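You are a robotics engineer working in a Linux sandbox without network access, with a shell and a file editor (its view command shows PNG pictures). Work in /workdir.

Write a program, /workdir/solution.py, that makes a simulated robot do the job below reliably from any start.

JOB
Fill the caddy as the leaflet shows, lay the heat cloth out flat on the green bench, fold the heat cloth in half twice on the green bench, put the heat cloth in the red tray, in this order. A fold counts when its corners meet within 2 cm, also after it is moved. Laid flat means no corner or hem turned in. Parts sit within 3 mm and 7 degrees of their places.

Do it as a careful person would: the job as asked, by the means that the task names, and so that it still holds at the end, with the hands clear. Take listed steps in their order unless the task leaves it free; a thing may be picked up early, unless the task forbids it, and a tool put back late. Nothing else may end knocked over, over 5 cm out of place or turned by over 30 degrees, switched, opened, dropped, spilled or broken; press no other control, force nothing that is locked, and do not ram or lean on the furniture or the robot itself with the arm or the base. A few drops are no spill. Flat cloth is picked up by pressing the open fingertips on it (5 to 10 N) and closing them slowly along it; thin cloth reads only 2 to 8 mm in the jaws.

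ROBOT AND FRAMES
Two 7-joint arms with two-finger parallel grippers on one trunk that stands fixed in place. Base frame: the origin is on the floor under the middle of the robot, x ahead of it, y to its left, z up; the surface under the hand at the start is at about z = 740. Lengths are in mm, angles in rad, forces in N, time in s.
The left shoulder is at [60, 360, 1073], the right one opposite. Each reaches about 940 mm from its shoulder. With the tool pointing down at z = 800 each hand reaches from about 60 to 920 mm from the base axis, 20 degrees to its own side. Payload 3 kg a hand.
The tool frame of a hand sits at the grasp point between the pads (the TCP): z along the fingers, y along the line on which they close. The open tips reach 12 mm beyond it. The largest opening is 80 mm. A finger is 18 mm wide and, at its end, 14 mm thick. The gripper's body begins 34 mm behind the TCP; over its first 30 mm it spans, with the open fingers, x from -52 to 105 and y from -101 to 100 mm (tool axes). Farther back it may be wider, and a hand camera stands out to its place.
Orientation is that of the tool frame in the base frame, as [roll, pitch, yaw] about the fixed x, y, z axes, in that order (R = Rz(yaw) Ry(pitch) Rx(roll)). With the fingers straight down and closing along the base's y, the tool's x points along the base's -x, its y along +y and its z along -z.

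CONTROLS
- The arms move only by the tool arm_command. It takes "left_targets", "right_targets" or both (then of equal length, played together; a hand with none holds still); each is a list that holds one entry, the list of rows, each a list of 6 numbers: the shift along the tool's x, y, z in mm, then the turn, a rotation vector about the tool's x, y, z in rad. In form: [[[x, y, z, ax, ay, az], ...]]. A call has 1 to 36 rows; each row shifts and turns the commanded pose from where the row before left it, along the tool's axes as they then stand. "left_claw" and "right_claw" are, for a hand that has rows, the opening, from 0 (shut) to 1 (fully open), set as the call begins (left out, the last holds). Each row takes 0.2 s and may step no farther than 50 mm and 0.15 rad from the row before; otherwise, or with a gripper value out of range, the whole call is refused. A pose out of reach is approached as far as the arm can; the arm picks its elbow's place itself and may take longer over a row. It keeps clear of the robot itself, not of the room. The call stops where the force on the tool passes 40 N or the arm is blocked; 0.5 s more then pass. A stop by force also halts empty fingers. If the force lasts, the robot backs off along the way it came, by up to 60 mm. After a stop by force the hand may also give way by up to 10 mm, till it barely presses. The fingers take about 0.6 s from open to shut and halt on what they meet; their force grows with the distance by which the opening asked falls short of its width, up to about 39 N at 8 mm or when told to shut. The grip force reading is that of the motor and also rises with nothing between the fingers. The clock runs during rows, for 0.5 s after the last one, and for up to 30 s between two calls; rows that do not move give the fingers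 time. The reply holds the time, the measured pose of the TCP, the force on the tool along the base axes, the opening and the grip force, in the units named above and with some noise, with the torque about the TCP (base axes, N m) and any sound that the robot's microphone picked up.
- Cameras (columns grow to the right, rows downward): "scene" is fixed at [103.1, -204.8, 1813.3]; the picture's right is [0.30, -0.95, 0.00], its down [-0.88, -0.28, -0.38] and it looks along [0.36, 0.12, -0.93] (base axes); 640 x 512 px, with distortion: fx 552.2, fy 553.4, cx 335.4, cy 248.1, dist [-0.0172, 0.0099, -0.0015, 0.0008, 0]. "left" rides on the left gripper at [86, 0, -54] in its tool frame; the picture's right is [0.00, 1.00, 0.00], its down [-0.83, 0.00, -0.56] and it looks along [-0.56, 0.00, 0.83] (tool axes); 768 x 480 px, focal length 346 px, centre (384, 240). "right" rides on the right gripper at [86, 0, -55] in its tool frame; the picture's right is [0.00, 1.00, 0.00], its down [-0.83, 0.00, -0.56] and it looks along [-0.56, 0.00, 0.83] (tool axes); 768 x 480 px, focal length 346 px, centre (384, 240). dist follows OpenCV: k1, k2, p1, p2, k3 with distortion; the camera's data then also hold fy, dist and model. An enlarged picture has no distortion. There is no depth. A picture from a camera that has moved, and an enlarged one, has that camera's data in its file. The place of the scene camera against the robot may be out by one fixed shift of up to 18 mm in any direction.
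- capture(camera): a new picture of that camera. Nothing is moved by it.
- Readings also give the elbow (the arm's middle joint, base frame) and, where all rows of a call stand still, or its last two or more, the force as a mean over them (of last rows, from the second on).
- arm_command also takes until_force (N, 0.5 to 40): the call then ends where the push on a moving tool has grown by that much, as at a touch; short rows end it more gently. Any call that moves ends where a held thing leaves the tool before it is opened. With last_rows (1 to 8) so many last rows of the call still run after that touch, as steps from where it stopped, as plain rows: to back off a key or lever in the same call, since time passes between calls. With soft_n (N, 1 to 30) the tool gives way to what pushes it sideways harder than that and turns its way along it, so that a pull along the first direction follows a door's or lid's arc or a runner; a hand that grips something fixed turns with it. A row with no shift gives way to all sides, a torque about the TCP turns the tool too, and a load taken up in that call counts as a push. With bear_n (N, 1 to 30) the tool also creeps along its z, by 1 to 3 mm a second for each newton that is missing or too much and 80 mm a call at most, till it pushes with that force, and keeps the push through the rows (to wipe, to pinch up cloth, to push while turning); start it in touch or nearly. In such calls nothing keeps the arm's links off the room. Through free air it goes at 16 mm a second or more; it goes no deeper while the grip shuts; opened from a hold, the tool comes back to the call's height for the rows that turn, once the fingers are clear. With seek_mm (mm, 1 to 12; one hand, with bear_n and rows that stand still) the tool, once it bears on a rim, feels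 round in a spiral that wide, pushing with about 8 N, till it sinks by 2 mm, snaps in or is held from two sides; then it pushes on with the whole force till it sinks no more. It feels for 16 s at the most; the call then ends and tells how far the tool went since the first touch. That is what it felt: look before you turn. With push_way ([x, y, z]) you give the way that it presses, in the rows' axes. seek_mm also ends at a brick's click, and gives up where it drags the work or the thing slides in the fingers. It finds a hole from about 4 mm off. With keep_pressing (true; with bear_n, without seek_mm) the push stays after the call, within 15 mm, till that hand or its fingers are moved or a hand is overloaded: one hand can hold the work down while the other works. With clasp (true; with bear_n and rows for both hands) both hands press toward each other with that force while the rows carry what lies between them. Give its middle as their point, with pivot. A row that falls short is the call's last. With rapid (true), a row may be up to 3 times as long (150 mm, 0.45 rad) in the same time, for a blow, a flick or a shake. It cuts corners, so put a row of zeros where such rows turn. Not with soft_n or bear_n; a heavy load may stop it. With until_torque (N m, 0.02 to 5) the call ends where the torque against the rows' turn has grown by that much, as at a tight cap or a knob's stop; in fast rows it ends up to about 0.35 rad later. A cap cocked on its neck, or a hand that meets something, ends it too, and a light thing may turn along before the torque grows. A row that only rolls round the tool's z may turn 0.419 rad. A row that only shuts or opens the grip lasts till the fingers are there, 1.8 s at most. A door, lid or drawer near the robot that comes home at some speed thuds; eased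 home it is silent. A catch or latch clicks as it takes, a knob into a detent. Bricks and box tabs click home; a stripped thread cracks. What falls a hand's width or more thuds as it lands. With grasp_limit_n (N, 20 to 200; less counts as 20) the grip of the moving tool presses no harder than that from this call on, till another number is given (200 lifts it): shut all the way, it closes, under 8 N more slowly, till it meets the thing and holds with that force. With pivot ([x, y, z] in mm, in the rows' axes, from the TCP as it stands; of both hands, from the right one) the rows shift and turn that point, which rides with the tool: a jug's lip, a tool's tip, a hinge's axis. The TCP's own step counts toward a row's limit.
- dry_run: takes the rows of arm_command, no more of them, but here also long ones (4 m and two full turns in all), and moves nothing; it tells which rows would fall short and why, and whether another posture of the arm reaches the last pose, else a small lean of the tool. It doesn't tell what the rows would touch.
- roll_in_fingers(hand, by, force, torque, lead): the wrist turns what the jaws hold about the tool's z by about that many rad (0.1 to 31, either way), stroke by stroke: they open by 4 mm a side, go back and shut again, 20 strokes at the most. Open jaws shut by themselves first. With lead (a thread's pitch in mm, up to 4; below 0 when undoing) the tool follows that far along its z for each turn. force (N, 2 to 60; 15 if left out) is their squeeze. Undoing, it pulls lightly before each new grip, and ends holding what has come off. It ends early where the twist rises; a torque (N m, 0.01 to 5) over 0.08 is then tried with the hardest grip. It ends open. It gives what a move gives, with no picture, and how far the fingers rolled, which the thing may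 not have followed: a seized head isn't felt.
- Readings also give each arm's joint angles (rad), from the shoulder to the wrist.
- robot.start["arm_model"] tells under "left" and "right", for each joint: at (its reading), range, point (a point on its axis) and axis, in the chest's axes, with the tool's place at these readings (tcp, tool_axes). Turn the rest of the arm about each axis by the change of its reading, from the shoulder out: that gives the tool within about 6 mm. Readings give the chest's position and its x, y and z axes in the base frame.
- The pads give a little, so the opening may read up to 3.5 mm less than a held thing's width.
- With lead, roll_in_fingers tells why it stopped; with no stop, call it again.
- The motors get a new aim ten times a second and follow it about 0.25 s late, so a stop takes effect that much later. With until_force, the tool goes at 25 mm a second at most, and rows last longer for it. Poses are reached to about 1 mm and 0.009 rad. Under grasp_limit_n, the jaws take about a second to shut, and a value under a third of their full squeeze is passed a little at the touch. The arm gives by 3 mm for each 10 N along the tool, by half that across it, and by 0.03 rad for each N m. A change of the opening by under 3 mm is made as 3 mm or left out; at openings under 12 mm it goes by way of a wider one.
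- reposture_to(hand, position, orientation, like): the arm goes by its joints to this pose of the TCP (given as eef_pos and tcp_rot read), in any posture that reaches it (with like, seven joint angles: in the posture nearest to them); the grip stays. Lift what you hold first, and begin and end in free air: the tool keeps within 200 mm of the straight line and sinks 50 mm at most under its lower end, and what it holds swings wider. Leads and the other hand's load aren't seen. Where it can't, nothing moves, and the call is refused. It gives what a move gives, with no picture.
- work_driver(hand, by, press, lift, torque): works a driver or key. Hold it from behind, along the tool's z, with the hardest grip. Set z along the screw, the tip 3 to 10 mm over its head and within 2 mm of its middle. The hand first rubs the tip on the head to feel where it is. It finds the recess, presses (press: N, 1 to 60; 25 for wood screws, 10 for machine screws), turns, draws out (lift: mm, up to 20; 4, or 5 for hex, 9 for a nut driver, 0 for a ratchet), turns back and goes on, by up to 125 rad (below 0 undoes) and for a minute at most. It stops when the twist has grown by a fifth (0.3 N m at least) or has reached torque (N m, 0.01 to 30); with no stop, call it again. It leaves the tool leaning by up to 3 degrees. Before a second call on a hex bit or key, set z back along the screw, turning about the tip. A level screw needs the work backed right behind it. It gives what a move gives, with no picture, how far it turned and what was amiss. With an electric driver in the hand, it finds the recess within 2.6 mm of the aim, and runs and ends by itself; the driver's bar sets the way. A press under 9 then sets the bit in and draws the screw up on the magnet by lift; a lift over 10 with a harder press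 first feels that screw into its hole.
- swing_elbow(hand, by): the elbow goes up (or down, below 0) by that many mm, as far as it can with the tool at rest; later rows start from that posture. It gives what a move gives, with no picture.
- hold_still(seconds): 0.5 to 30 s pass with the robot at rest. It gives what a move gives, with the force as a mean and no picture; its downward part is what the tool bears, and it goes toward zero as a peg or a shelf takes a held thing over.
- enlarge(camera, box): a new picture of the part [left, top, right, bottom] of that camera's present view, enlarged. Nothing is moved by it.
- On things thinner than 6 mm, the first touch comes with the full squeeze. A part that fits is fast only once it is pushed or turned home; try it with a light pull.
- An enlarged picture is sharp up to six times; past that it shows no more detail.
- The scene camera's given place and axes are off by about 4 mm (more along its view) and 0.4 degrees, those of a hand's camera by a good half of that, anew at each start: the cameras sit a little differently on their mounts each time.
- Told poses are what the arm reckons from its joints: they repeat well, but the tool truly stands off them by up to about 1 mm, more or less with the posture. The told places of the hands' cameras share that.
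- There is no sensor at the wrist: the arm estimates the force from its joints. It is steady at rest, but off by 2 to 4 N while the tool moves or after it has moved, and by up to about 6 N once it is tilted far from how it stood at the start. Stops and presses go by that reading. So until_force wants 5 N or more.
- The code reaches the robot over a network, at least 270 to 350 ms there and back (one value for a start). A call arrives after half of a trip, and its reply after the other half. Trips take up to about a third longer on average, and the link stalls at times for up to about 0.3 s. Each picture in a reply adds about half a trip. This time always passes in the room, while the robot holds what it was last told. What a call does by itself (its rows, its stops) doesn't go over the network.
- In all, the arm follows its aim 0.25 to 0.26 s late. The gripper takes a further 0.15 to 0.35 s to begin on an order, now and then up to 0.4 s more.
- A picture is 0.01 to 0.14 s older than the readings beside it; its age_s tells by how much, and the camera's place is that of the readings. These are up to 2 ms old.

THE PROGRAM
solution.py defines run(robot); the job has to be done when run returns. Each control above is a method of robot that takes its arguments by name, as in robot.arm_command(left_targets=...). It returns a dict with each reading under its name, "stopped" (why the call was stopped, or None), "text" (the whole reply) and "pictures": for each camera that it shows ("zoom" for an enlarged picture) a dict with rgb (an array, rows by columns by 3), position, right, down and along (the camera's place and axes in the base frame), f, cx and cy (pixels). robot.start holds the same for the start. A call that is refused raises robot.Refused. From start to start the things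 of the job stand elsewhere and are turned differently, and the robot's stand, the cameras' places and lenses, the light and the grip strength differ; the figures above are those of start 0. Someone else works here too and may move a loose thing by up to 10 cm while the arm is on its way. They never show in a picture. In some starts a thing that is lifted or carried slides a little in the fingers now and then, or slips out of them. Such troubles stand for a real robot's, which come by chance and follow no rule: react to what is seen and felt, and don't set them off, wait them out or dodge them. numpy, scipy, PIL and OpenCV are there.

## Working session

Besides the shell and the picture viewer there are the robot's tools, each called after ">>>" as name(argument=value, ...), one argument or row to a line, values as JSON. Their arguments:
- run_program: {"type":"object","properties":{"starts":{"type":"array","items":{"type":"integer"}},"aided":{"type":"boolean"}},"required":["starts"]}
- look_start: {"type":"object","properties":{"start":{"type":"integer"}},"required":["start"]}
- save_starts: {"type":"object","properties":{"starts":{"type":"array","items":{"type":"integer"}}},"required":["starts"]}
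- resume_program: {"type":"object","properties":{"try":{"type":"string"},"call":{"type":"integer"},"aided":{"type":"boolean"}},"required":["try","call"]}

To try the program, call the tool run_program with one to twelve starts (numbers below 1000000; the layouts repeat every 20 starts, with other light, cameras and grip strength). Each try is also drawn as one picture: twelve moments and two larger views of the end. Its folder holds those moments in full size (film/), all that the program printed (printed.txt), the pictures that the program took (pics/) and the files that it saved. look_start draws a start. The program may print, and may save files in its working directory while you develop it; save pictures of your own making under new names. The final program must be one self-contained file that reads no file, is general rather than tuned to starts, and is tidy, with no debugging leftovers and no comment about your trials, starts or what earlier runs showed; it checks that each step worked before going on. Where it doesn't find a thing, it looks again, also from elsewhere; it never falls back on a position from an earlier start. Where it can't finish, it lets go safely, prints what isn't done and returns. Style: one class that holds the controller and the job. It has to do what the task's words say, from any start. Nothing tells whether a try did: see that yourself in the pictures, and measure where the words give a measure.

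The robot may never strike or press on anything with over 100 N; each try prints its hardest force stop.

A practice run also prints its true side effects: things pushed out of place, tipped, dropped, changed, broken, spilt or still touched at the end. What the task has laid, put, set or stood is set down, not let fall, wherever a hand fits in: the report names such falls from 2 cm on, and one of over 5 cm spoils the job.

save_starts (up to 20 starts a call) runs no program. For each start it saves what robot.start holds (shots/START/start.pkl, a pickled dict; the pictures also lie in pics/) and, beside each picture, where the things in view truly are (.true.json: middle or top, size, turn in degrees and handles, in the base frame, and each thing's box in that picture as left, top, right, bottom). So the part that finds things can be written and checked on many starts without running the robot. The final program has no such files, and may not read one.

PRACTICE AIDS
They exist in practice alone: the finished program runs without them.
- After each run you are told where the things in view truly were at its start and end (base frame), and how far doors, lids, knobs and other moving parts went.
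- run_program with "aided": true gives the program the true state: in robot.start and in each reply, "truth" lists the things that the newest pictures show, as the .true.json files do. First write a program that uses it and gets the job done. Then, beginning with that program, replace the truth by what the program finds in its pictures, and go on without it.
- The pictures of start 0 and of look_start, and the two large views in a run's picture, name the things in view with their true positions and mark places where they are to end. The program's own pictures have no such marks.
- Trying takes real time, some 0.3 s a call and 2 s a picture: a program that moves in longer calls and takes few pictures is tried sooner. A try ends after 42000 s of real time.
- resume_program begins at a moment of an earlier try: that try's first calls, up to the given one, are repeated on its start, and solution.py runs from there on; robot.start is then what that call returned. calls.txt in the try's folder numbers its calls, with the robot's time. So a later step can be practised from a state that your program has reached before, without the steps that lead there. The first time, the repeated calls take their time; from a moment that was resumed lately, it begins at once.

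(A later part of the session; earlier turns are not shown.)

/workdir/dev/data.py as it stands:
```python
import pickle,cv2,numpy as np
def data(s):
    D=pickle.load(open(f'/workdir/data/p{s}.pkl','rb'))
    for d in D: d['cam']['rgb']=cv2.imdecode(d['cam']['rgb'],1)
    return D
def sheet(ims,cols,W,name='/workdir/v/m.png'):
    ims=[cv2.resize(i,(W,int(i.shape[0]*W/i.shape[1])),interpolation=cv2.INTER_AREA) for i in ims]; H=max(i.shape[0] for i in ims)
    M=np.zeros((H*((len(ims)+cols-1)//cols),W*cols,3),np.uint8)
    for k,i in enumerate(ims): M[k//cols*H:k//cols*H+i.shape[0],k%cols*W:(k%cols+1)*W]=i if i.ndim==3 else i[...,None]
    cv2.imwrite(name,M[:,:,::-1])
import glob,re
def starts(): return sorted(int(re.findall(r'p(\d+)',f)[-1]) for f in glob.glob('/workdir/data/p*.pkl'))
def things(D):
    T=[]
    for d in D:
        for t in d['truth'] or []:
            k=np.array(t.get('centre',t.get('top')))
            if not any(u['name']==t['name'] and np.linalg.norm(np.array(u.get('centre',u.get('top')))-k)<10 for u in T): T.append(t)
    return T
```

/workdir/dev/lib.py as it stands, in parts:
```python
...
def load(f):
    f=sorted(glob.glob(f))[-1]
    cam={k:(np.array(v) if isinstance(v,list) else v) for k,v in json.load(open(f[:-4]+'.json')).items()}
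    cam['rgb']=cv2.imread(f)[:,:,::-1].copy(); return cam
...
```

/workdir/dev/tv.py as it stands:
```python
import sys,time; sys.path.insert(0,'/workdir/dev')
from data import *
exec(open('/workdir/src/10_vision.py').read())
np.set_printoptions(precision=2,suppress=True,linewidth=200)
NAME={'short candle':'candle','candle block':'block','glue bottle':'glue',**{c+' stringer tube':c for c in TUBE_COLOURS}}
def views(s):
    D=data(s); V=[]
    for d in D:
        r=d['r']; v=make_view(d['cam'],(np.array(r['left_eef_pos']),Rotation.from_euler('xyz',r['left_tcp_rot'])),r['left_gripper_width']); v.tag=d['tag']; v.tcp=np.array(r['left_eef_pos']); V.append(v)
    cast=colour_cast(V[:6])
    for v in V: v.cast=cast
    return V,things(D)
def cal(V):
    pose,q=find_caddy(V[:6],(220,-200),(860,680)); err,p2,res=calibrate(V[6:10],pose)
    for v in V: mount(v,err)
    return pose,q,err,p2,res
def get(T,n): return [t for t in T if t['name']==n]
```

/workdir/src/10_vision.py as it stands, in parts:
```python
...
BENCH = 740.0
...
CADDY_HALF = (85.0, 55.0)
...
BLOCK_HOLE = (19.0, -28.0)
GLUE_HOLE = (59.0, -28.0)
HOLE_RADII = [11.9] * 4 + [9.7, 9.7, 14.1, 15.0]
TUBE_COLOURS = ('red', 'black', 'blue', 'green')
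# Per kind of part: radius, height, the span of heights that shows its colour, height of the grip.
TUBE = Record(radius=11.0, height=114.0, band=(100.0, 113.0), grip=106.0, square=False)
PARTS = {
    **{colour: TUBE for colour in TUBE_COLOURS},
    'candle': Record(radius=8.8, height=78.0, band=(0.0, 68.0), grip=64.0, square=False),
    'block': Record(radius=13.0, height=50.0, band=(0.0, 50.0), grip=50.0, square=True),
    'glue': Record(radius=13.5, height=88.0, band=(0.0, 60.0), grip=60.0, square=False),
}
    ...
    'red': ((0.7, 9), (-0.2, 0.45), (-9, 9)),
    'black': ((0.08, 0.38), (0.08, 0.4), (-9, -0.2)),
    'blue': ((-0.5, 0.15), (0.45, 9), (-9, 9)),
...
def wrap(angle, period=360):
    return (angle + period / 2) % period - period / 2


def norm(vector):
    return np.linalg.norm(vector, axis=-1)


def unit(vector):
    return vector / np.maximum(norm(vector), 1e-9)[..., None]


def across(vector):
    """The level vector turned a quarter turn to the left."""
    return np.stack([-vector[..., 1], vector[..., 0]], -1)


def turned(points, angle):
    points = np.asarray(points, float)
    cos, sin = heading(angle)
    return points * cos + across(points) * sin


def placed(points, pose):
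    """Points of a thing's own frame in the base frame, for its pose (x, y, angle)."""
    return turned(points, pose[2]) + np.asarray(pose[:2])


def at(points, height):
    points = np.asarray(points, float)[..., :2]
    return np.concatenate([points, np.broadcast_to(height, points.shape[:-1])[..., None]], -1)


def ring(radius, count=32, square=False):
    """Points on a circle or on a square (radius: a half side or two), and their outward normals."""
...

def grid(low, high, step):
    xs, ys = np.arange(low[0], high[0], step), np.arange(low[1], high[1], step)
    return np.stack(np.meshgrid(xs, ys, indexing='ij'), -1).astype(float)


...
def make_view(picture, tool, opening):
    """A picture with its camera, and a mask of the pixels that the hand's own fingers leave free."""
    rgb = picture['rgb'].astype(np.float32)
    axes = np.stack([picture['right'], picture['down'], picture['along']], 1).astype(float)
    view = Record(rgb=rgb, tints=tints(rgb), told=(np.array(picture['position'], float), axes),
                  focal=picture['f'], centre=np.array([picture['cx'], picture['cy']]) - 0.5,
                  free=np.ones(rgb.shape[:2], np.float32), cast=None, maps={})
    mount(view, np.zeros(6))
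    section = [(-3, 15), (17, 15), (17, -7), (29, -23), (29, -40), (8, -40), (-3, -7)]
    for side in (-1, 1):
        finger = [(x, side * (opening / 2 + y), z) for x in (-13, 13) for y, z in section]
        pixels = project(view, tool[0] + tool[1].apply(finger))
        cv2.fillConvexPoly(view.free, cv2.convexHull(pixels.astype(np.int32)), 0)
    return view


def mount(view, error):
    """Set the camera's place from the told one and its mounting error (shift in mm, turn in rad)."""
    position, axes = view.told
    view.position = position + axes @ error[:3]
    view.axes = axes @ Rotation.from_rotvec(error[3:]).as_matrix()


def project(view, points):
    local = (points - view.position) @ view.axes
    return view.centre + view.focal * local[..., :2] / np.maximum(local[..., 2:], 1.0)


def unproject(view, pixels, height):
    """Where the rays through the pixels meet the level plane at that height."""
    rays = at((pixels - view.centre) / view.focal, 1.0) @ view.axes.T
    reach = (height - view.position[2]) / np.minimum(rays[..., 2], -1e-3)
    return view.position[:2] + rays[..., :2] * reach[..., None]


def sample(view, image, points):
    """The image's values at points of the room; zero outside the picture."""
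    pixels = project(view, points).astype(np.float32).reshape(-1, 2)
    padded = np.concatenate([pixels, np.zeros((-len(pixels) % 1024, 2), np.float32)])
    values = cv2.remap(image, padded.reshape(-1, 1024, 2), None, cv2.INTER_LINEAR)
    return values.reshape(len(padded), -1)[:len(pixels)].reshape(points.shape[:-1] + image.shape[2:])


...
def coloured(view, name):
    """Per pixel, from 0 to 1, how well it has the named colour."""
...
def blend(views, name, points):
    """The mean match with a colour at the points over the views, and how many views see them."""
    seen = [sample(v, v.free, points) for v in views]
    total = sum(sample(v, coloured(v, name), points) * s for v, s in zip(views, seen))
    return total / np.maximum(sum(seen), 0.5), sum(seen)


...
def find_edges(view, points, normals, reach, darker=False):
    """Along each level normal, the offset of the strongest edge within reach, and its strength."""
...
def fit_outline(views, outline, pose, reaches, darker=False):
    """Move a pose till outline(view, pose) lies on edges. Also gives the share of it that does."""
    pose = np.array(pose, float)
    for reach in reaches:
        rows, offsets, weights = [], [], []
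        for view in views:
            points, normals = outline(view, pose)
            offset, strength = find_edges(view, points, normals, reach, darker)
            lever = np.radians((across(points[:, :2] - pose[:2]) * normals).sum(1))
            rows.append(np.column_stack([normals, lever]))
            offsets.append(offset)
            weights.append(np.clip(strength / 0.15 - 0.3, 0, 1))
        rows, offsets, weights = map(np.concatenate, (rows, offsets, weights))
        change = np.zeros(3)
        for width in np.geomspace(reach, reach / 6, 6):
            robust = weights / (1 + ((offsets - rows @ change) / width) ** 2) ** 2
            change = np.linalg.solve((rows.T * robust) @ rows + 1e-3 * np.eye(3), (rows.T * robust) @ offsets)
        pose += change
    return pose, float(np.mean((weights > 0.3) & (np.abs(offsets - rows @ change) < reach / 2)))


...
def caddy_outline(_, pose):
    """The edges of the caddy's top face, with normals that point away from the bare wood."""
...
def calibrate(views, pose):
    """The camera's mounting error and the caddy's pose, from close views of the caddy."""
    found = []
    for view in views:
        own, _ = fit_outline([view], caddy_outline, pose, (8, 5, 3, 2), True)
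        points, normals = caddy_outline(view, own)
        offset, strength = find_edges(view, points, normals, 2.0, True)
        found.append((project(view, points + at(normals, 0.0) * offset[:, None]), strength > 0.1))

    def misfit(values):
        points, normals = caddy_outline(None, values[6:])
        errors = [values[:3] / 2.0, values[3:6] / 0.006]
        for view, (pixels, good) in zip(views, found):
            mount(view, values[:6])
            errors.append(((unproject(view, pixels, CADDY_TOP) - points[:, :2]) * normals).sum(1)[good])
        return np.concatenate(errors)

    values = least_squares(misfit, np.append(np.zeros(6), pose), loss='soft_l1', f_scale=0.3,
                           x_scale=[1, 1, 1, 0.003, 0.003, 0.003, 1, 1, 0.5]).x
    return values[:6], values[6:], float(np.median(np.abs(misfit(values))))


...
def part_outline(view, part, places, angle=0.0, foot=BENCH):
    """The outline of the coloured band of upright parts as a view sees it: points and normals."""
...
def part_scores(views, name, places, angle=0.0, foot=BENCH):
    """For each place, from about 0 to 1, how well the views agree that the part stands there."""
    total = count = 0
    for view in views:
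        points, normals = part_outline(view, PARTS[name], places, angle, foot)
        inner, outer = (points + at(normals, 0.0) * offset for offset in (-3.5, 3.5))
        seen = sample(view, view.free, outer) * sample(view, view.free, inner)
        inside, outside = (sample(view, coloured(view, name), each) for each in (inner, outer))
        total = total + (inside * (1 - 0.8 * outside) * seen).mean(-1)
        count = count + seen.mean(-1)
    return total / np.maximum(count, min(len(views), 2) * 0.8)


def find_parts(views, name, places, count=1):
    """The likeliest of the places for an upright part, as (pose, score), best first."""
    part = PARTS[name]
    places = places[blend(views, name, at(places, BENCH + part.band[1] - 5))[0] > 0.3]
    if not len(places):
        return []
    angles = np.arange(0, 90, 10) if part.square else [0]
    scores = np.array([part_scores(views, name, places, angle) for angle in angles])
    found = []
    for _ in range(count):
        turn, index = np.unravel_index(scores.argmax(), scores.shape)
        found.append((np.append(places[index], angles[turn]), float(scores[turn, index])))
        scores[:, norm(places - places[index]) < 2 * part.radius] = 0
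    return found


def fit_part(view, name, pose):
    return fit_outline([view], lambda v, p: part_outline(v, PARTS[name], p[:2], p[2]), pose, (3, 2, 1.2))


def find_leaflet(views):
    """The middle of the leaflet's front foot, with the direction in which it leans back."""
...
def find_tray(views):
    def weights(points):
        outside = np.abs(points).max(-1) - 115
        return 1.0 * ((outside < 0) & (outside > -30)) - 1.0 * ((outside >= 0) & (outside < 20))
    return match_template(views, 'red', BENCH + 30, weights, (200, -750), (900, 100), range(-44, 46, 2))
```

```bash
cd /workdir; python - <<'EOF'
f='/workdir/src/10_vision.py'; s=open(f).read()
s=s.replace("GLUE_HOLE = (59.0, -28.0)","GLUE_HOLE = (60.0, -28.0)").replace("[9.7, 9.7, 14.1, 15.0]","[9.7, 9.7, 14.0, 14.9]")
s=s.replace("""        points, normals = caddy_outline(None, values[6:])
        errors = [values[:3] / 2.0, values[3:6] / 0.006]""","""        points, normals = caddy_outline(None, values[6:9])
        points = points[:, :2] + values[9] * normals  # blur makes the bright wood look a little wider
        errors = [values[:3] / 10, values[3:6] / 0.02]""").replace("CADDY_TOP) - points[:, :2]) * normals).sum(1)[good])","CADDY_TOP) - points) * normals).sum(1)[good])")
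s=s.replace("""np.append(np.zeros(6), pose), loss='soft_l1', f_scale=0.3,
                           x_scale=[1, 1, 1, 0.003, 0.003, 0.003, 1, 1, 0.5]).x
    return values[:6], values[6:], float""","""np.r_[np.zeros(6), pose, 0], loss='soft_l1', f_scale=0.2,
                           x_scale=[1, 1, 1, 0.003, 0.003, 0.003, 1, 1, 0.5, 0.1]).x
    return values[:6], values[6:9], float""")
open(f,'w').write(s)
EOF
cat > /tmp/g.py <<'EOF'
exec(open('/workdir/dev/tv.py').read())
R={}; ims=[]
for s in starts():
    V,T=views(s); pose,q,err,p2,res=cal(V); t0=time.time(); out=[]
    cells=grid((230,-200),(830,660),2.5).reshape(-1,2)
    for full,n in NAME.items():
        ts=get(T,full); F=find_parts(V[:6],n,cells,len(ts)+1)
        ok=all(min(norm(p[:2]-t['centre'][:2]) for p,_ in F[:-1])<5 for t in ts)
        out.append(f"{n[:5]}{'' if ok else '!!!'} {F[-2][1]:.2f}/{F[-1][1]:.2f}")
        for v in V[10:]:
            if v.tag!=full: continue
            t=min(ts,key=lambda t:norm(v.tcp[:2]-t['centre'][:2])); c=np.array(t['centre'][:2])
            if norm(v.tcp[:2]-c)>10: continue
            G=find_parts([v],n,grid(c-30,c+30,1).reshape(-1,2),2); p,share=fit_part(v,n,G[0][0]); u=unit(c-v.position[:2])
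            part=PARTS[n]; P,N=part_outline(v,part,p[:2],p[2]); o,st=find_edges(v,P,N,2.5); top=P[:,2]>BENCH+part.band[1]-.1; al=N@u
            R.setdefault(n if n not in TUBE_COLOURS else 'tube',[]).append([(p[:2]-c)@u,(p[:2]-c)@across(u),wrap(p[2]-t['yaw'],90)*part.square,G[0][1],G[1][1],share,np.median(o[al>.8]),np.median(o[al<-.8]),np.median(o[abs(al)<.5])])
    lf,ql=find_leaflet(V[:6]); t=get(T,'leaflet')[0]; tr,qt=find_tray(V[:6]); t2=get(T,'red tray')[0]
    print(s,*out,'| leaf',turned(lf[:2]-t['centre'][:2],-t['yaw']-90).round(),lf[2]-t['yaw']-90,round(ql,2),'tray',tr-[*t2['centre'][:2],0],round(qt,2),round(time.time()-t0))
print('along, side, yaw, score, second, share, far, near, sides')
for k,A in R.items(): A=np.array(A); print(k,'mean',A.mean(0),'\n     sd ',A.std(0),'\n     min',A.min(0),'\n     max',A.max(0))
EOF
python /tmp/g.py
```

```text
0 candl 0.77/0.57 block 0.93/0.55 glue 0.63/0.31 red 0.97/0.31 black 0.60/0.43 blue 1.00/0.42 green 0.97/0.22 | leaf [-95.  -3.] 0.0 0.93 tray [ 3. 17.  0.] 0.6 8
1 candl 0.68/0.58 block 0.89/0.50 glue 0.71/0.18 red 1.00/0.19 black 0.53/0.44 blue 0.98/0.22 green 0.97/0.28 | leaf [-97.   2.] -1.0 0.96 tray [-1. 21.  0.] 0.8 8
2 candl 0.77/0.55 block 0.80/0.47 glue 0.41/0.16 red 0.86/0.43 black 0.50/0.43 blue 0.99/0.13 green 0.97/0.18 | leaf [-99.   9.] -1.0 0.84 tray [0. 5. 0.] 0.82 10
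3 candl!!! 0.60/0.56 block 0.60/0.55 glue 0.63/0.12 red 0.97/0.42 black 0.62/0.45 blue 1.00/0.19 green 0.98/0.17 | leaf [-95.   1.] 1.0 0.94 tray [0. 2. 0.] 0.85 7
24 candl 0.82/0.61 block 0.84/0.54 glue 0.66/0.23 red 0.99/0.18 black 0.80/0.46 blue 0.95/0.17 green 0.99/0.22 | leaf [-97.   1.] 0.0 0.82 tray [ 2. 21.  0.] 0.75 11
25 candl 0.78/0.58 block 0.91/0.55 glue 0.61/0.12 red 0.97/0.18 black 0.56/0.42 blue 1.00/0.19 green 0.97/0.27 | leaf [-95.   2.] 0.0 0.92 tray [2. 1. 0.] 0.83 10
27 candl 0.81/0.48 block 0.92/0.53 glue 0.40/0.14 red 1.00/0.25 black 0.58/0.45 blue 1.00/0.16 green 1.00/0.19 | leaf [-97.  -2.] 1.0 0.88 tray [ 0. 15.  0.] 0.86 7
29 candl!!! 0.76/0.49 block 0.97/0.51 glue 0.43/0.17 red 0.96/0.43 black 0.50/0.44 blue 0.96/0.08 green 0.96/0.00 | leaf [-97.   4.] 0.0 0.87 tray [-3. -1.  0.] 0.8 10
30 candl 0.68/0.53 block 0.93/0.56 glue 0.60/0.10 red 0.90/0.25 black 0.69/0.43 blue 0.99/0.17 green 1.00/0.15 | leaf [-95.   1.] -1.0 0.85 tray [0. 1. 0.] 0.83 7
32 candl 0.76/0.45 block 0.90/0.56 glue 0.65/0.16 red 0.95/0.40 black 0.74/0.45 blue 0.99/0.10 green 0.94/0.22 | leaf [-97.   2.] 1.0 0.89 tray [1. 5. 0.] 0.84 9
34 candl 0.76/0.48 block 0.88/0.53 glue!!! 0.30/0.11 red 0.99/0.26 black 0.58/0.47 blue 0.98/0.14 green 0.97/0.17 | leaf [-98.   0.] 1.0 0.88 tray [-4.  1.  0.] 0.8 9
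37 candl 0.77/0.55 block 0.93/0.53 glue 0.51/0.23 red 0.98/0.28 black 0.48/0.45 blue 1.00/0.22 green 0.96/0.18 | leaf [-97.  -3.] -1.0 0.85 tray [2. 1. 0.] 0.83 10
39 candl 0.83/0.53 block 0.97/0.54 glue 0.46/0.18 red 0.99/0.11 black 0.54/0.45 blue 1.00/0.18 green 1.00/0.00 | leaf [-99.  -5.] 1.0 0.84 tray [0. 1. 0.] 0.82 9
along, side, yaw, score, second, share, far, near, sides
block mean [-0.34  0.36 -0.    0.96  0.29  0.8    nan   nan   nan] 
     sd  [1.02 0.79 0.6  0.07 0.08 0.13  nan  nan  nan] 
     min [-1.59 -0.98 -1.69  0.79  0.14  0.5    nan   nan   nan] 
     max [1.34 1.65 0.76 1.   0.46 1.    nan  nan  nan]
glue mean [-0.19  0.13  0.    0.61  0.12  0.72  0.8  -0.14  0.35] 
     sd  [0.9  0.97 0.   0.08 0.07 0.06 0.97 0.06 0.15] 
     min [-1.44 -1.79  0.    0.46  0.    0.62 -1.22 -0.29  0.09] 
     max [ 1.36  1.46  0.    0.72  0.18  0.84  1.99 -0.03  0.61]
tube mean [ 0.62  0.11  0.    0.91  0.06  0.9  -0.31 -0.4   0.05] 
     sd  [1.06 0.78 0.   0.14 0.1  0.1  0.24 0.22 0.05] 
     min [-1.4  -1.65 -0.    0.59  0.    0.67 -0.8  -0.88 -0.09] 
     max [ 3.15  1.51 -0.    1.    0.46  1.    0.37 -0.04  0.17]
candle mean [ 4.19  0.16  0.    0.98  0.43  0.53 -0.02  1.08  0.53] 
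     sd  [2.3  0.97 0.   0.03 0.07 0.1  0.46 0.94 0.23] 
     min [-1.16 -1.45 -0.    0.88  0.27  0.38 -1.53 -0.59  0.1 ] 
     max [ 7.33  1.81 -0.    1.    0.6   0.72  1.21  2.33  0.81]
numpy/_core/fromnumeric.py:3860: RuntimeWarning: Mean of empty slice.
  return _methods._mean(a, axis=axis, dtype=dtype,
numpy/_core/_methods.py:144: RuntimeWarning: invalid value encountered in scalar divide
  ret = ret.dtype.type(ret / rcount)
```

```bash
cd /workdir; cat > /tmp/g.py <<'EOF'
exec(open('/workdir/dev/tv.py').read())
ims=[]
for s in (24,30):
    V,T=views(s); cal(V)
    for k in (11,14,16,17):
        v=V[k]; t=min(get(T,v.tag),key=lambda t:norm(v.tcp[:2]-t['centre'][:2])); c=np.array(t['centre'][:2]); u=unit(c-v.position[:2])
        # vertical plane through the axis facing the camera
        S,Z=np.meshgrid(np.arange(-20,20,.125),np.arange(135,-20,-.125*1.4))
        im=sample(v,v.rgb,at(c+S[...,None]*across(u),740+Z)); im=(255*(im/im.max())**.7).astype(np.uint8).copy()
        for z in range(-10,135,10): y=int((135-z)/.175); cv2.line(im,(0,y),(25,y),(255,255,0)); cv2.putText(im,str(z),(27,y+4),0,.4,(255,255,0))
        ims.append(im[:,30*0:])
sheet(ims,8,230)
R={}
for s in starts():
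    V,T=views(s); cal(V)
    for v in V[10:]:
        n=NAME[v.tag]; t=min(get(T,v.tag),key=lambda t:norm(v.tcp[:2]-t['centre'][:2])); c=np.array(t['centre'][:2]); u=unit(c-v.position[:2])
        if norm(v.tcp[:2]-c)>10 or n=='block': continue
        if n in TUBE_COLOURS:
            p,_=fit_part(v,n,np.r_[c,0]); P,N=ring(10.0); q,sh=fit_outline([v],lambda v,p:(at(P+p[:2],854.),N),p,(1.5,1,.6)); part=TUBE; kind='tube'
            P,N=ring(10.5); P=at(P+q[:2],740.); o,st=find_edges(v,P,N,2); extra=np.median(o[N@u<-.8]),np.median(o[abs(N@u)<.4])
        else:
            part=PARTS[n]; part.radius={'candle':9,'glue':13.7}[n]; kind=n; part.band=(0,{'candle':73,'glue':62}[n])
            def low(v,p):
                P,N=part_outline(v,part,p[:2]); m=P[:,2]<BENCH+part.band[1]-.1; return P[m],N[m]
            q,_=fit_outline([v],low,np.r_[c,0],(3,2,1)); extra=0,0
        P,N=part_outline(v,part,q[:2]); o,st=find_edges(v,P,N,3); al=N@u; tan=lambda z,r:(norm(c-v.position[:2])+r)/(v.position[2]-740-z)
        R.setdefault(kind,[]).append([(q[:2]-c)@u,part.band[1]+np.median(o[al>.7])/tan(part.band[1],part.radius),part.band[0]-np.median(o[al<-.7])/tan(part.band[0],-part.radius),np.median(o[abs(al)<.3]),*extra])
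for k,A in R.items(): print(k,np.percentile(A,[25,50,75],axis=0).T.tolist().__repr__()[:0],'\n',np.percentile(A,[25,50,75],axis=0))
EOF
python /tmp/g.py
```

```text
tube  
 [[ -0.66 112.82 101.17   0.09  -0.09   0.43]
 [ -0.15 113.17 101.46   0.12   0.15   0.58]
 [  1.17 113.41 101.84   0.16   0.35   0.68]]
glue  
 [[-0.48 61.84 -0.01  0.1   0.    0.  ]
 [ 0.1  62.15  0.03  0.22  0.    0.  ]
 [ 0.99 62.22  0.09  0.36  0.    0.  ]]
candle  
 [[-0.26 74.59 -0.1  -0.01  0.    0.  ]
 [ 0.67 74.75 -0.07  0.01  0.    0.  ]
 [ 1.1  74.88 -0.04  0.04  0.    0.  ]]
```

View /workdir/v/m.png

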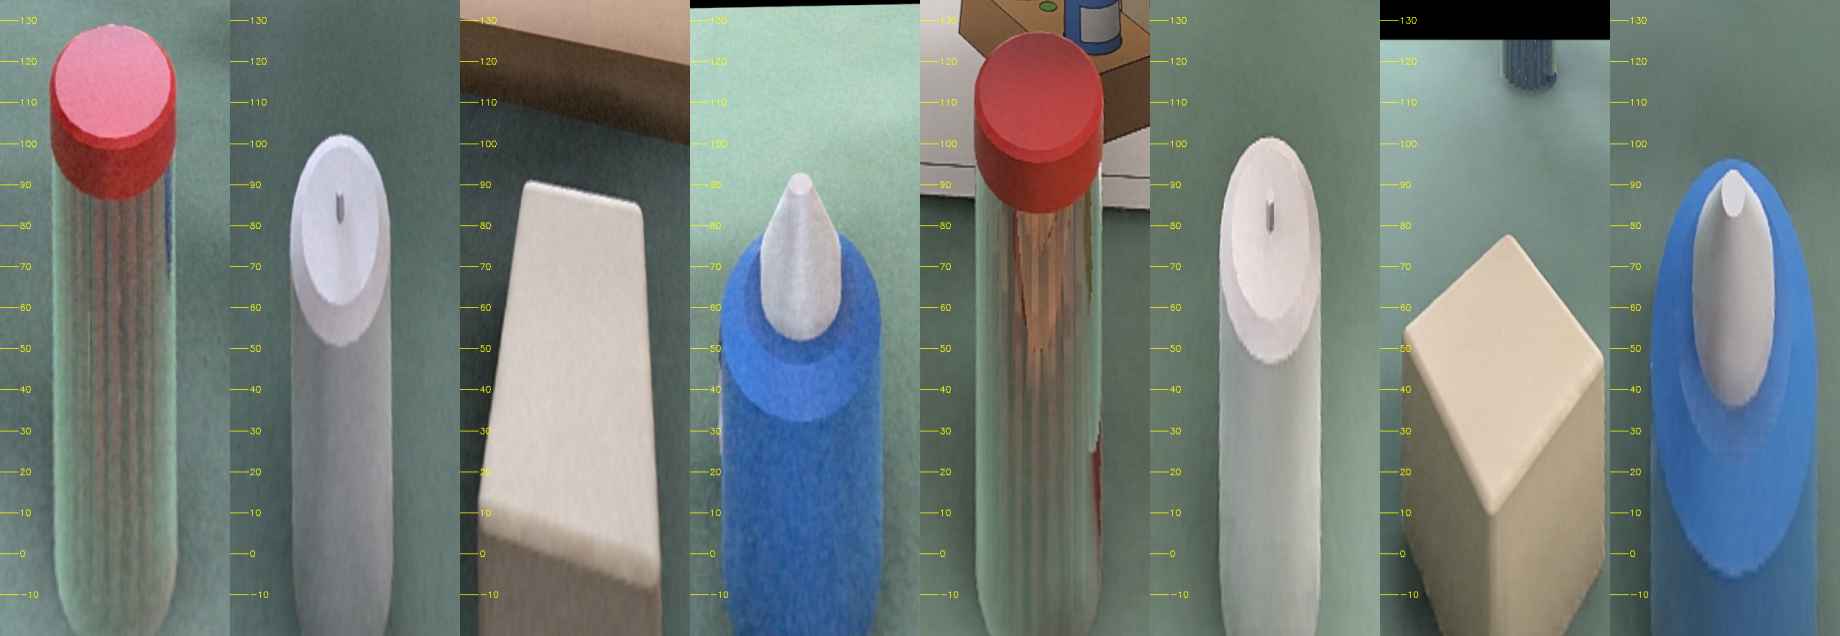

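```bash
cd /workdir; python - <<'EOF'
f='/workdir/src/10_vision.py'; s=open(f).read()
s=s.replace("radius=11.0, height=114.0, band=(100.0, 113.0), grip=106.0","radius=11.1, height=114.0, band=(101.5, 113.2), grip=110.0")
s=s.replace("radius=8.8, height=78.0, band=(0.0, 68.0), grip=64.0","radius=9.0, height=85.0, band=(0.0, 74.8), grip=68.0")
s=s.replace("radius=13.5, height=88.0, band=(0.0, 60.0), grip=60.0","radius=13.8, height=88.0, band=(0.0, 62.0), grip=59.0")
s=s.replace("'black': ((0.08, 0.38), (0.08, 0.4), (-9, -0.2))","'black': ((0.03, 0.4), (0.03, 0.42), (-9, -0.2))")
a=s.index("    total = count = 0\n"); b=s.index("def find_parts")
s=s[:a]+'''    total = count = 0
    for view in views:
        points, normals = part_outline(view, PARTS[name], places, angle, foot)
        inner, outer = (points + at(normals, 0.0) * offset for offset in (-3.5, 3.5))
        seen = sample(view, view.free, outer) * sample(view, view.free, inner)
        step = norm((sample(view, view.tints, inner) - sample(view, view.tints, outer)) / (0.12, 0.12, 0.45))
        total = total + sample(view, coloured(view, name), inner) * np.minimum(step, 1) * seen
        count = count + seen
    support = total / np.maximum(count, min(len(views), 2) * 0.8)
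    weakest = support[..., :24].reshape(-1, 4, 6).mean(-1).min(-1)
    return 0.6 * support.mean(-1) + 0.4 * weakest


'''+s[b:]
open(f,'w').write(s)
EOF
cat > /tmp/g.py <<'EOF'
exec(open('/workdir/dev/tv.py').read())
R={}; ims=[]
for s in starts():
    V,T=views(s); pose,q,err,p2,res=cal(V); t0=time.time(); out=[]
    cells=grid((230,-200),(830,660),2.5).reshape(-1,2); lf,ql=find_leaflet(V[:6])
    L=turned(cells-lf[:2],-lf[2]); Cc=turned(cells-p2[:2],-p2[2])
    cells=cells[((L[:,0]<-10)|(abs(L[:,1])>220))&((abs(Cc)-CADDY_HALF).max(1)>8)]
    for full,n in NAME.items():
        ts=get(T,full); F=find_parts(V[:6],n,cells,len(ts)+1)
        e=max(min(norm(p[:2]-t['centre'][:2]) for p,_ in F[:-1]) for t in ts)
        out.append(f"{n[:5]}{'' if e<5 else f'!!!{e:.0f}'} {F[-2][1]:.2f}/{F[-1][1]:.2f}"+(f'{F[-1][0][:2].astype(int)}' if F[-2][1]-F[-1][1]<.2 else ''))
        for v in V[10:]:
            if v.tag!=full: continue
            t=min(ts,key=lambda t:norm(v.tcp[:2]-t['centre'][:2])); c=np.array(t['centre'][:2])
            if norm(v.tcp[:2]-c)>10: continue
            G=find_parts([v],n,grid(c-30,c+30,1).reshape(-1,2),2); p,share=fit_part(v,n,G[0][0]); u=unit(c-v.position[:2])
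            part=PARTS[n]; P,N=part_outline(v,part,p[:2],p[2]); o,st=find_edges(v,P,N,2.5); al=N@u
            R.setdefault(n if n not in TUBE_COLOURS else 'tube',[]).append([(p[:2]-c)@u,(p[:2]-c)@across(u),wrap(p[2]-t['yaw'],90)*part.square,G[0][1],G[1][1],share,np.median(o[al>.6]),np.median(o[al<-.6])])
    print(s,*out,round(time.time()-t0))
print('along, side, yaw, score, second, share, far, near')
for k,A in R.items(): A=np.array(A); print(k,'mean',A.mean(0),'\n     min',A.min(0),'\n     max',A.max(0))
EOF
python /tmp/g.py
```

```text
0 candl 0.89/0.51 block 0.92/0.63 glue 0.46/0.23 red 0.96/0.00 black!!!427 0.81/0.78[240 -20] blue 1.00/0.42 green 1.00/0.00 8
1 candl 0.72/0.31 block 0.84/0.57 glue!!!5 0.42/0.19 red 0.99/0.00 black!!!599 0.72/0.66[720  60] blue 0.99/0.17 green 1.00/0.00 10
2 candl 0.84/0.46 block 0.83/0.64[542  82] glue 0.27/0.12[732 360] red 0.83/0.62 black!!!495 0.77/0.76[237 -97] blue 0.97/0.10 green 1.00/0.05 12
3 candl 0.57/0.50[452   7] block!!!331 0.67/0.60[412  45] glue 0.42/0.15 red 0.96/0.45 black 0.82/0.71[ 237 -110] blue 1.00/0.17 green 1.00/0.11 5
24 candl 0.89/0.45 block 0.74/0.62[485   0] glue 0.62/0.19 red 0.99/0.00 black 0.81/0.70[237 342] blue 0.93/0.16 green 1.00/0.00 11
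25 candl 0.86/0.40 block 0.89/0.60 glue!!!7 0.28/0.18[557 397] red 0.96/0.17 black!!!525 0.64/0.64[237  60] blue 1.00/0.10 green 1.00/0.25 11
27 candl 0.83/0.42 block 0.90/0.62 glue!!!7 0.27/0.17[582 227] red 1.00/0.00 black!!!318 0.71/0.69[237 -85] blue 1.00/0.05 green 1.00/0.00 5
29 candl 0.80/0.58 block 0.96/0.61 glue!!!9 0.25/0.18[502 102] red 0.95/0.49 black!!!595 0.66/0.62[752 120] blue 0.97/0.06 green 1.00/0.00 11
30 candl 0.71/0.52[502  10] block 0.90/0.66 glue!!!6 0.31/0.09 red 0.91/0.15 black!!!430 0.73/0.72[237  52] blue 0.98/0.12 green 1.00/0.00 5
32 candl 0.83/0.54 block 0.83/0.60 glue 0.36/0.16 red 0.91/0.47 black 0.82/0.73[237 267] blue 1.00/0.09 green 1.00/0.15 7
34 candl 0.83/0.43 block 0.81/0.62[462   2] glue!!!7 0.23/0.18[677 140] red 0.99/0.15 black 0.74/0.68[237  52] blue 0.98/0.08 green 1.00/0.00 10
37 candl 0.84/0.49 block 0.92/0.61 glue 0.32/0.22[642 327] red 0.97/0.18 black!!!624 0.69/0.66[777  92] blue 1.00/0.23 green 1.00/0.24 10
39 candl 0.88/0.49 block 0.96/0.66 glue 0.32/0.14[707 280] red 1.00/0.18 black!!!548 0.69/0.65[237 337] blue 0.99/0.18 green 1.00/0.00 11
along, side, yaw, score, second, share, far, near
block mean [-0.33  0.35 -0.    0.91  0.27  0.8  -0.27 -0.59] 
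     min [-1.59 -0.98 -1.69  0.54  0.09  0.5  -1.02 -1.02] 
     max [ 1.34  1.65  0.76  1.    0.5   1.   -0.   -0.05]
glue mean [-1.4   0.18  0.    0.41  0.03  0.64 -0.16 -1.41] 
     min [-3.88 -1.54  0.    0.3   0.    0.53 -1.3  -2.46] 
     max [ 0.71  1.69  0.    0.48  0.16  0.72  0.85 -0.  ]
tube mean [ 0.25  0.13  0.    0.94  0.05  0.97 -0.12 -0.09] 
     min [-1.77 -1.63 -0.    0.69  0.    0.42 -0.43 -0.31] 
     max [ 2.58  1.99 -0.    1.    0.41  1.    0.84  0.6 ]
candle mean [0.53 0.09 0.   0.98 0.32 0.99 0.03 0.02] 
     min [-0.9  -1.52 -0.    0.84  0.21  0.94 -0.04 -0.35] 
     max [ 2.2   1.49 -0.    1.    0.74  1.    0.13  0.18]
```

```bash
cd /workdir; cat > /tmp/g.py <<'EOF'
exec(open('/workdir/dev/tv.py').read())
ims=[]
for s in (25,34):
    V,T=views(s); cal(V); c=np.array(get(T,'glue bottle')[0]['centre'],float)
    for v in V[:6]+[V[17]]:
        q=project(v,c); k=v.focal/norm(c-v.position); Z=160/(70*k)
        if not(0<q[0]<768 and 0<q[1]<480): continue
        M=np.array([[Z,0,80-Z*q[0]],[0,Z,80-Z*q[1]]]); im=cv2.warpAffine(v.rgb,M,(160,160)).astype(np.uint8); m=(cv2.warpAffine(coloured(v,'glue'),M,(160,160))*255).astype(np.uint8)
        P,N=part_outline(v,PARTS['glue'],c[:2])
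        for p in project(v,P): cv2.circle(im,tuple((M@np.r_[p,1]).astype(int)),1,(255,255,0),-1)
        ims.append(np.vstack([im,np.dstack([m]*3)]))
sheet(ims,12,150)
EOF
python /tmp/g.py
```

```text
(no output)
```

View /workdir/v/m.png

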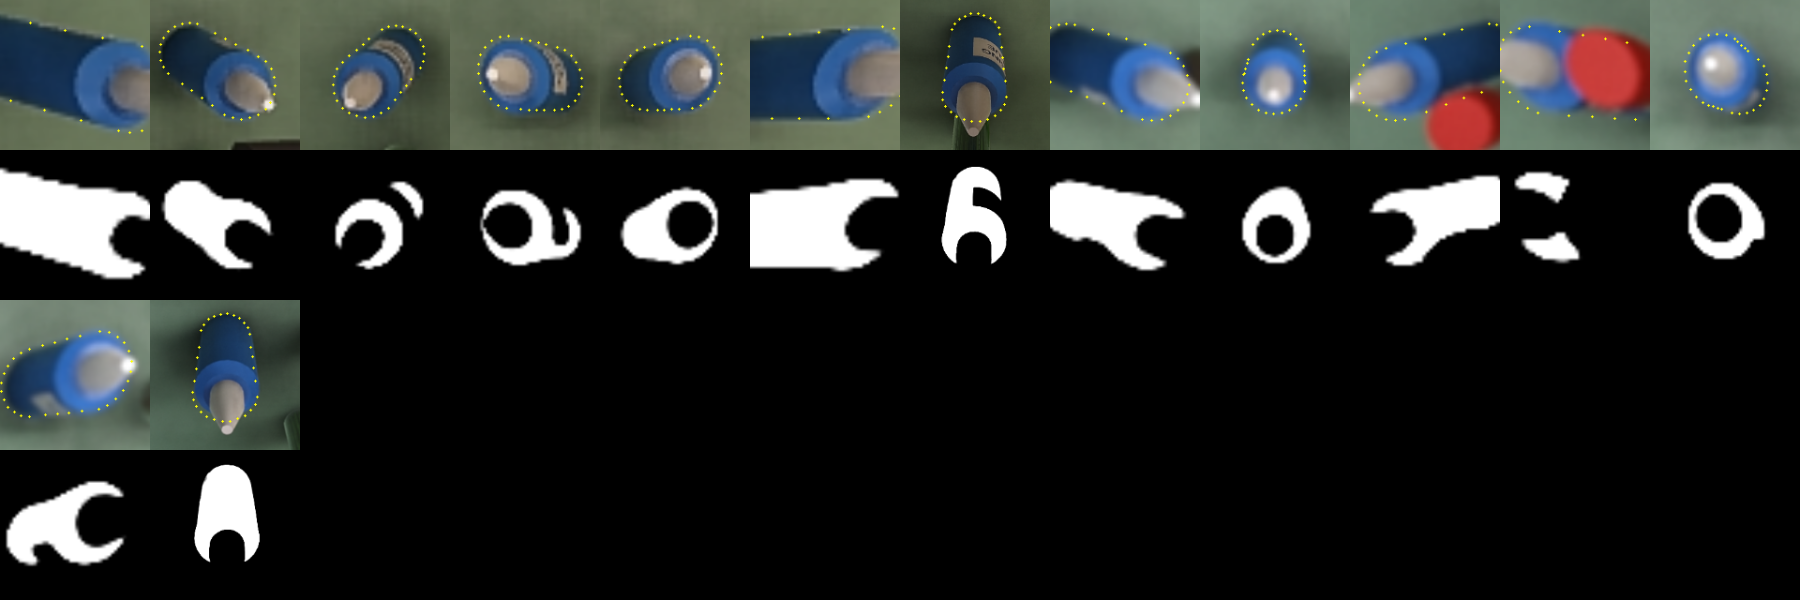

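```bash
cd /workdir; python - <<'EOF'
f='/workdir/src/10_vision.py'; s=open(f).read()
s=s.replace("""        total = total + sample(view, coloured(view, name), inner) * np.minimum(step, 1) * seen
""","""        inside, outside = (sample(view, coloured(view, name), each) for each in (inner, outer))
        if name == 'glue':  # its nozzle and label are white
            inside = np.maximum(inside, 0.6 * sample(view, coloured(view, 'candle'), inner))
        total = total + inside * (1 - 0.5 * outside) * np.minimum(step, 1) * seen
""")
s=s.replace("""    places = places[blend(views, name, at(places, BENCH + part.band[1] - 5))[0] > 0.3]
""","""    for share, probes in ((0.1, 2), (0.35, 6)):
        rim = at(places[:, None] + ring(part.radius - 3.5, probes)[0], BENCH + part.band[1])
        places = places[blend(views, name, rim)[0].mean(-1) > share] if len(places) else places
""")
s+='''

def find_bench(views):
    """The corners of the part of the green bench that the views show."""
    cells = grid((150, -800), (1150, 800), 5)
    green = cv2.morphologyEx((blend(views, 'bench', at(cells, BENCH))[0] > 0.6).astype(np.uint8),
                             cv2.MORPH_OPEN, np.ones((5, 5), np.uint8))
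    _, labels, stats, _ = cv2.connectedComponentsWithStats(green)
    top = cells[labels == 1 + stats[1:, cv2.CC_STAT_AREA].argmax()].astype(np.float32)
    return cv2.boxPoints(cv2.minAreaRect(top)).astype(float)
'''
s=s.replace('''def grid(low, high, step):''','''def box(pose, low, high):
    """The corners of a rectangle that is given in a pose's own frame."""
    return placed([low, (high[0], low[1]), high, (low[0], high[1])], pose)


def gap(corners, points):
    """How far points lie outside a convex polygon, by its sides; negative inside."""
    normals = unit(across(np.roll(corners, -1, 0) - corners))
    normals *= np.sign(((corners - corners.mean(0)) * normals).sum(1))[:, None]
    return (points[..., :2] @ normals.T - (corners * normals).sum(1)).max(-1)


def grid(low, high, step):''')
open(f,'w').write(s)
s=open('/tmp/g.py').read()
EOF
cat > dev/tparts.py <<'EOF'
exec(open('/workdir/dev/tv.py').read())
R={}; ims=[]
for s in starts():
    V,T=views(s); pose,q,err,p2,res=cal(V); t0=time.time(); out=[]
    cells=grid((230,-200),(830,660),2.5).reshape(-1,2); lf,ql=find_leaflet(V[:6]); B=find_bench(V[:6]); b=np.array(get(T,'green bench')[0]['top'])
    cells=cells[(gap(B,cells)<-10)&(gap(box(lf,(0,-210),(193,210)),cells)>8)&(gap(box(p2,(-85,-55),(85,55)),cells)>8)]
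    for full,n in NAME.items():
        ts=get(T,full); F=find_parts(V[:6],n,cells,len(ts)+1)
        e=max(min(norm(p[:2]-t['centre'][:2]) for p,_ in F[:-1]) for t in ts)
        out.append(f"{n[:5]}{'' if e<5 else f'!!!{e:.0f}'} {F[-2][1]:.2f}/{F[-1][1]:.2f}"+(f'{F[-1][0][:2].astype(int)}' if F[-2][1]-F[-1][1]<.2 else ''))
        for v in V[10:]:
            if v.tag!=full: continue
            t=min(ts,key=lambda t:norm(v.tcp[:2]-t['centre'][:2])); c=np.array(t['centre'][:2])
            if norm(v.tcp[:2]-c)>10: continue
            G=find_parts([v],n,grid(c-30,c+30,1).reshape(-1,2),2); p,share=fit_part(v,n,G[0][0]); u=unit(c-v.position[:2])
            part=PARTS[n]; P,N=part_outline(v,part,p[:2],p[2]); o,st=find_edges(v,P,N,2.5); al=N@u
            R.setdefault(n if n not in TUBE_COLOURS else 'tube',[]).append([(p[:2]-c)@u,(p[:2]-c)@across(u),wrap(p[2]-t['yaw'],90)*part.square,G[0][1],G[1][1],share,np.median(o[al>.6]),np.median(o[al<-.6]),norm(G[0][0][:2]-p[:2])])
    print(s,*out,(B[:,0].min()-b[0]+345).round(),(B[:,1].max()-b[1]-607).round(),round(time.time()-t0))
print('along, side, yaw, score, second, share, far, near, coarse')
for k,A in R.items(): A=np.array(A); print(k,'mean',A.mean(0),'\n     min',A.min(0),'\n     max',A.max(0))
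EOF
python dev/tparts.py
```

```text
0 candl 0.80/0.39 block 0.92/0.43 glue 0.61/0.22 red 0.96/0.00 black 0.76/0.46 blue 1.00/0.36 green 0.97/0.00 0.0 5.0 5
1 candl 0.71/0.26 block 0.84/0.38 glue 0.72/0.14 red 0.99/0.00 black 0.64/0.29 blue 0.98/0.00 green 0.97/0.00 -5.0 10.0 4
2 candl 0.79/0.41 block 0.74/0.46 glue 0.73/0.10 red 0.83/0.39 black 0.62/0.24 blue 0.97/0.00 green 0.97/0.00 -5.0 5.0 4
3 candl 0.56/0.40[452   7] block 0.50/0.42[415  45] glue 0.71/0.00 red 0.96/0.31 black 0.81/0.42 blue 1.00/0.00 green 0.98/0.00 -5.0 5.0 5
24 candl 0.88/0.34 block 0.73/0.44 glue 0.67/0.17 red 0.99/0.00 black 0.81/0.28 blue 0.92/0.00 green 0.98/0.00 0.0 10.0 4
25 candl 0.83/0.32 block 0.89/0.42 glue 0.73/0.11 red 0.96/0.11 black 0.54/0.23 blue 1.00/0.00 green 0.97/0.00 0.0 5.0 5
27 candl 0.83/0.34 block 0.90/0.42 glue 0.72/0.00 red 1.00/0.00 black 0.67/0.40 blue 0.99/0.00 green 1.00/0.00 -5.0 5.0 4
29 candl 0.78/0.40 block 0.96/0.42 glue 0.66/0.23 red 0.95/0.33 black 0.60/0.20 blue 0.95/0.00 green 0.96/0.00 -8.0 8.0 4
30 candl 0.69/0.41 block 0.88/0.47 glue 0.77/0.08 red 0.90/0.10 black 0.71/0.44 blue 0.98/0.00 green 1.00/0.00 -5.0 5.0 5
32 candl 0.81/0.42 block 0.83/0.47 glue 0.77/0.00 red 0.90/0.32 black 0.80/0.27 blue 0.99/0.00 green 0.96/0.00 -5.0 5.0 5
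34 candl 0.78/0.36 block 0.80/0.45 glue 0.56/0.16 red 0.99/0.10 black 0.73/0.26 blue 0.95/0.00 green 0.97/0.00 -5.0 5.0 4
37 candl 0.81/0.35 block 0.92/0.42 glue 0.68/0.13 red 0.97/0.16 black 0.65/0.24 blue 1.00/0.00 green 0.94/0.00 0.0 5.0 5
39 candl 0.87/0.42 block 0.96/0.49 glue 0.63/0.12 red 1.00/0.11 black 0.64/0.13 blue 0.99/0.17 green 1.00/0.00 -5.0 5.0 5
along, side, yaw, score, second, share, far, near, coarse
block mean [-0.33  0.35 -0.    0.91  0.19  0.8  -0.27 -0.59  1.54] 
     min [-1.59 -0.98 -1.69  0.54  0.    0.5  -1.02 -1.02  0.38] 
     max [ 1.34  1.65  0.76  1.    0.38  1.   -0.   -0.05  3.52]
glue mean [ 0.15  0.18  0.    0.84  0.11  0.64 -0.76 -0.11  1.79] 
     min [-1.17 -1.86  0.    0.79  0.    0.53 -1.5  -1.27  0.66] 
     max [1.75 1.77 0.   0.97 0.17 0.72 0.04 0.03 2.77]
tube mean [ 0.25  0.12  0.    0.93  0.04  0.97 -0.12 -0.09  2.74] 
     min [-1.77 -1.63 -0.    0.69  0.    0.42 -0.43 -0.33  0.42] 
     max [ 2.58  1.99 -0.    1.    0.29  1.    0.84  0.6   3.85]
candle mean [0.53 0.09 0.   0.97 0.27 0.99 0.03 0.02 2.62] 
     min [-0.9  -1.52 -0.    0.84  0.16  0.94 -0.04 -0.35  1.29] 
     max [ 2.2   1.49 -0.    1.    0.54  1.    0.13  0.18  3.61]
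```

```bash
cd /workdir; python - <<'EOF'
f='/workdir/src/10_vision.py'; s=open(f).read()
s=s.replace("""        inner, outer = (points + at(normals, 0.0) * offset for offset in (-3.5, 3.5))
""","""        margin = np.clip(2.5 * norm(points[0, 0] - view.position) / view.focal, 1.5, 3.5)
        inner, outer = (points + at(normals, 0.0) * offset for offset in (-margin, margin))
""")
s=s.replace("radius=13.0, height=50.0, band=(0.0, 50.0), grip=50.0","radius=12.8, height=50.0, band=(0.3, 49.6), grip=52.0")
s=s.replace("band=(0.0, 74.8), grip=68.0","band=(0.0, 74.8), grip=74.0").replace("band=(0.0, 62.0), grip=59.0","band=(0.0, 62.0), grip=65.0")
a=s.index("    section = [(-3, 15)"); b=s.index("def mount(")
s=s[:a]+'''    section = [(-3, 15), (17, 15), (17, -7), (29, -23), (29, -40), (8, -40), (-3, -7)]
    for side in (-1, 1):
        finger = [(x, side * (opening / 2 + y), z) for x in (-13, 13) for y, z in section]
        hide(view, tool[0] + tool[1].apply(finger))
    return view


def hide(view, points):
    """Leave the part of a picture that a convex thing covers out of all measuring."""
    if ((points - view.position) @ view.axes[:, 2]).min() > 5:
        cv2.fillConvexPoly(view.free, cv2.convexHull(project(view, points).astype(np.int32)), 0)


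'''+s[b:]
s=s.replace("""    return pose, float(np.mean((weights > 0.3) & (np.abs(offsets - rows @ change) < reach / 2)))""","""    seen = sum(sample(view, view.free, outline(view, pose)[0]).sum() for view in views)
    on_edge = (weights > 0.3) & (np.abs(offsets - rows @ change) < reach / 2)
    return pose, float(on_edge.sum() / max(seen, len(on_edge) / 4))""").replace("Also gives the share of it that does.","Also gives the seen share that does.")
open(f,'w').write(s)
import pickle
st=pickle.load(open('shots/0/start.pkl','rb'))
for h in('left','right'): print(h,[(j['range']) for j in st['arm_model'][h]['joints']] if 'joints' in st['arm_model'][h] else st['arm_model'][h], st['arm_model'][h]['joints'][1]['point'])
print(st.keys())
EOF
python dev/tparts.py | tail -13
cat > /tmp/g.py <<'EOF'
exec(open('/workdir/dev/tv.py').read())
V,T=views(3); cal(V); lf,_=find_leaflet(V[:6])
for v,px in ((V[4],[(280,375),(768,380)]),(V[3],[(500,381)])):
    for p in px: print(turned(unproject(v,np.array(p,float),1005.)-lf[:2],-lf[2]))
EOF
python /tmp/g.py
```

```text
along, side, yaw, score, second, share, far, near, coarse
block mean [-0.1   0.36  0.14  0.82  0.14  1.   -0.07 -0.09  0.66] 
     min [-1.77 -0.93 -0.49  0.45  0.    1.   -0.16 -0.19  0.25] 
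     max [1.44 1.48 0.69 1.   0.29 1.   0.01 0.   1.33]
glue mean [ 0.15  0.18  0.    0.68  0.07  0.63 -0.76 -0.11  0.99] 
     min [-1.16 -1.85  0.    0.54  0.    0.5  -1.51 -1.26  0.52] 
     max [1.75 1.77 0.   0.75 0.12 0.72 0.04 0.03 1.28]
tube mean [ 0.18  0.1   0.    0.82  0.03  0.98 -0.13 -0.1   0.8 ] 
     min [-1.77 -1.63 -0.    0.32  0.    0.83 -0.43 -0.31  0.24] 
     max [ 2.36  1.49 -0.    1.    0.27  1.    0.82 -0.    1.46]
candle mean [0.53 0.09 0.   0.84 0.16 0.99 0.03 0.02 1.09] 
     min [-0.9  -1.52 -0.    0.53  0.11  0.94 -0.04 -0.35  0.44] 
     max [ 2.2   1.49 -0.    1.    0.41  1.    0.13  0.18  1.67]
[ 146.08 -211.4 ]
[150.43 183.31]
[152.42 205.21]Traceback (most recent call last):
  File "<stdin>", line 29, in <module>
KeyError: 'joints'
```

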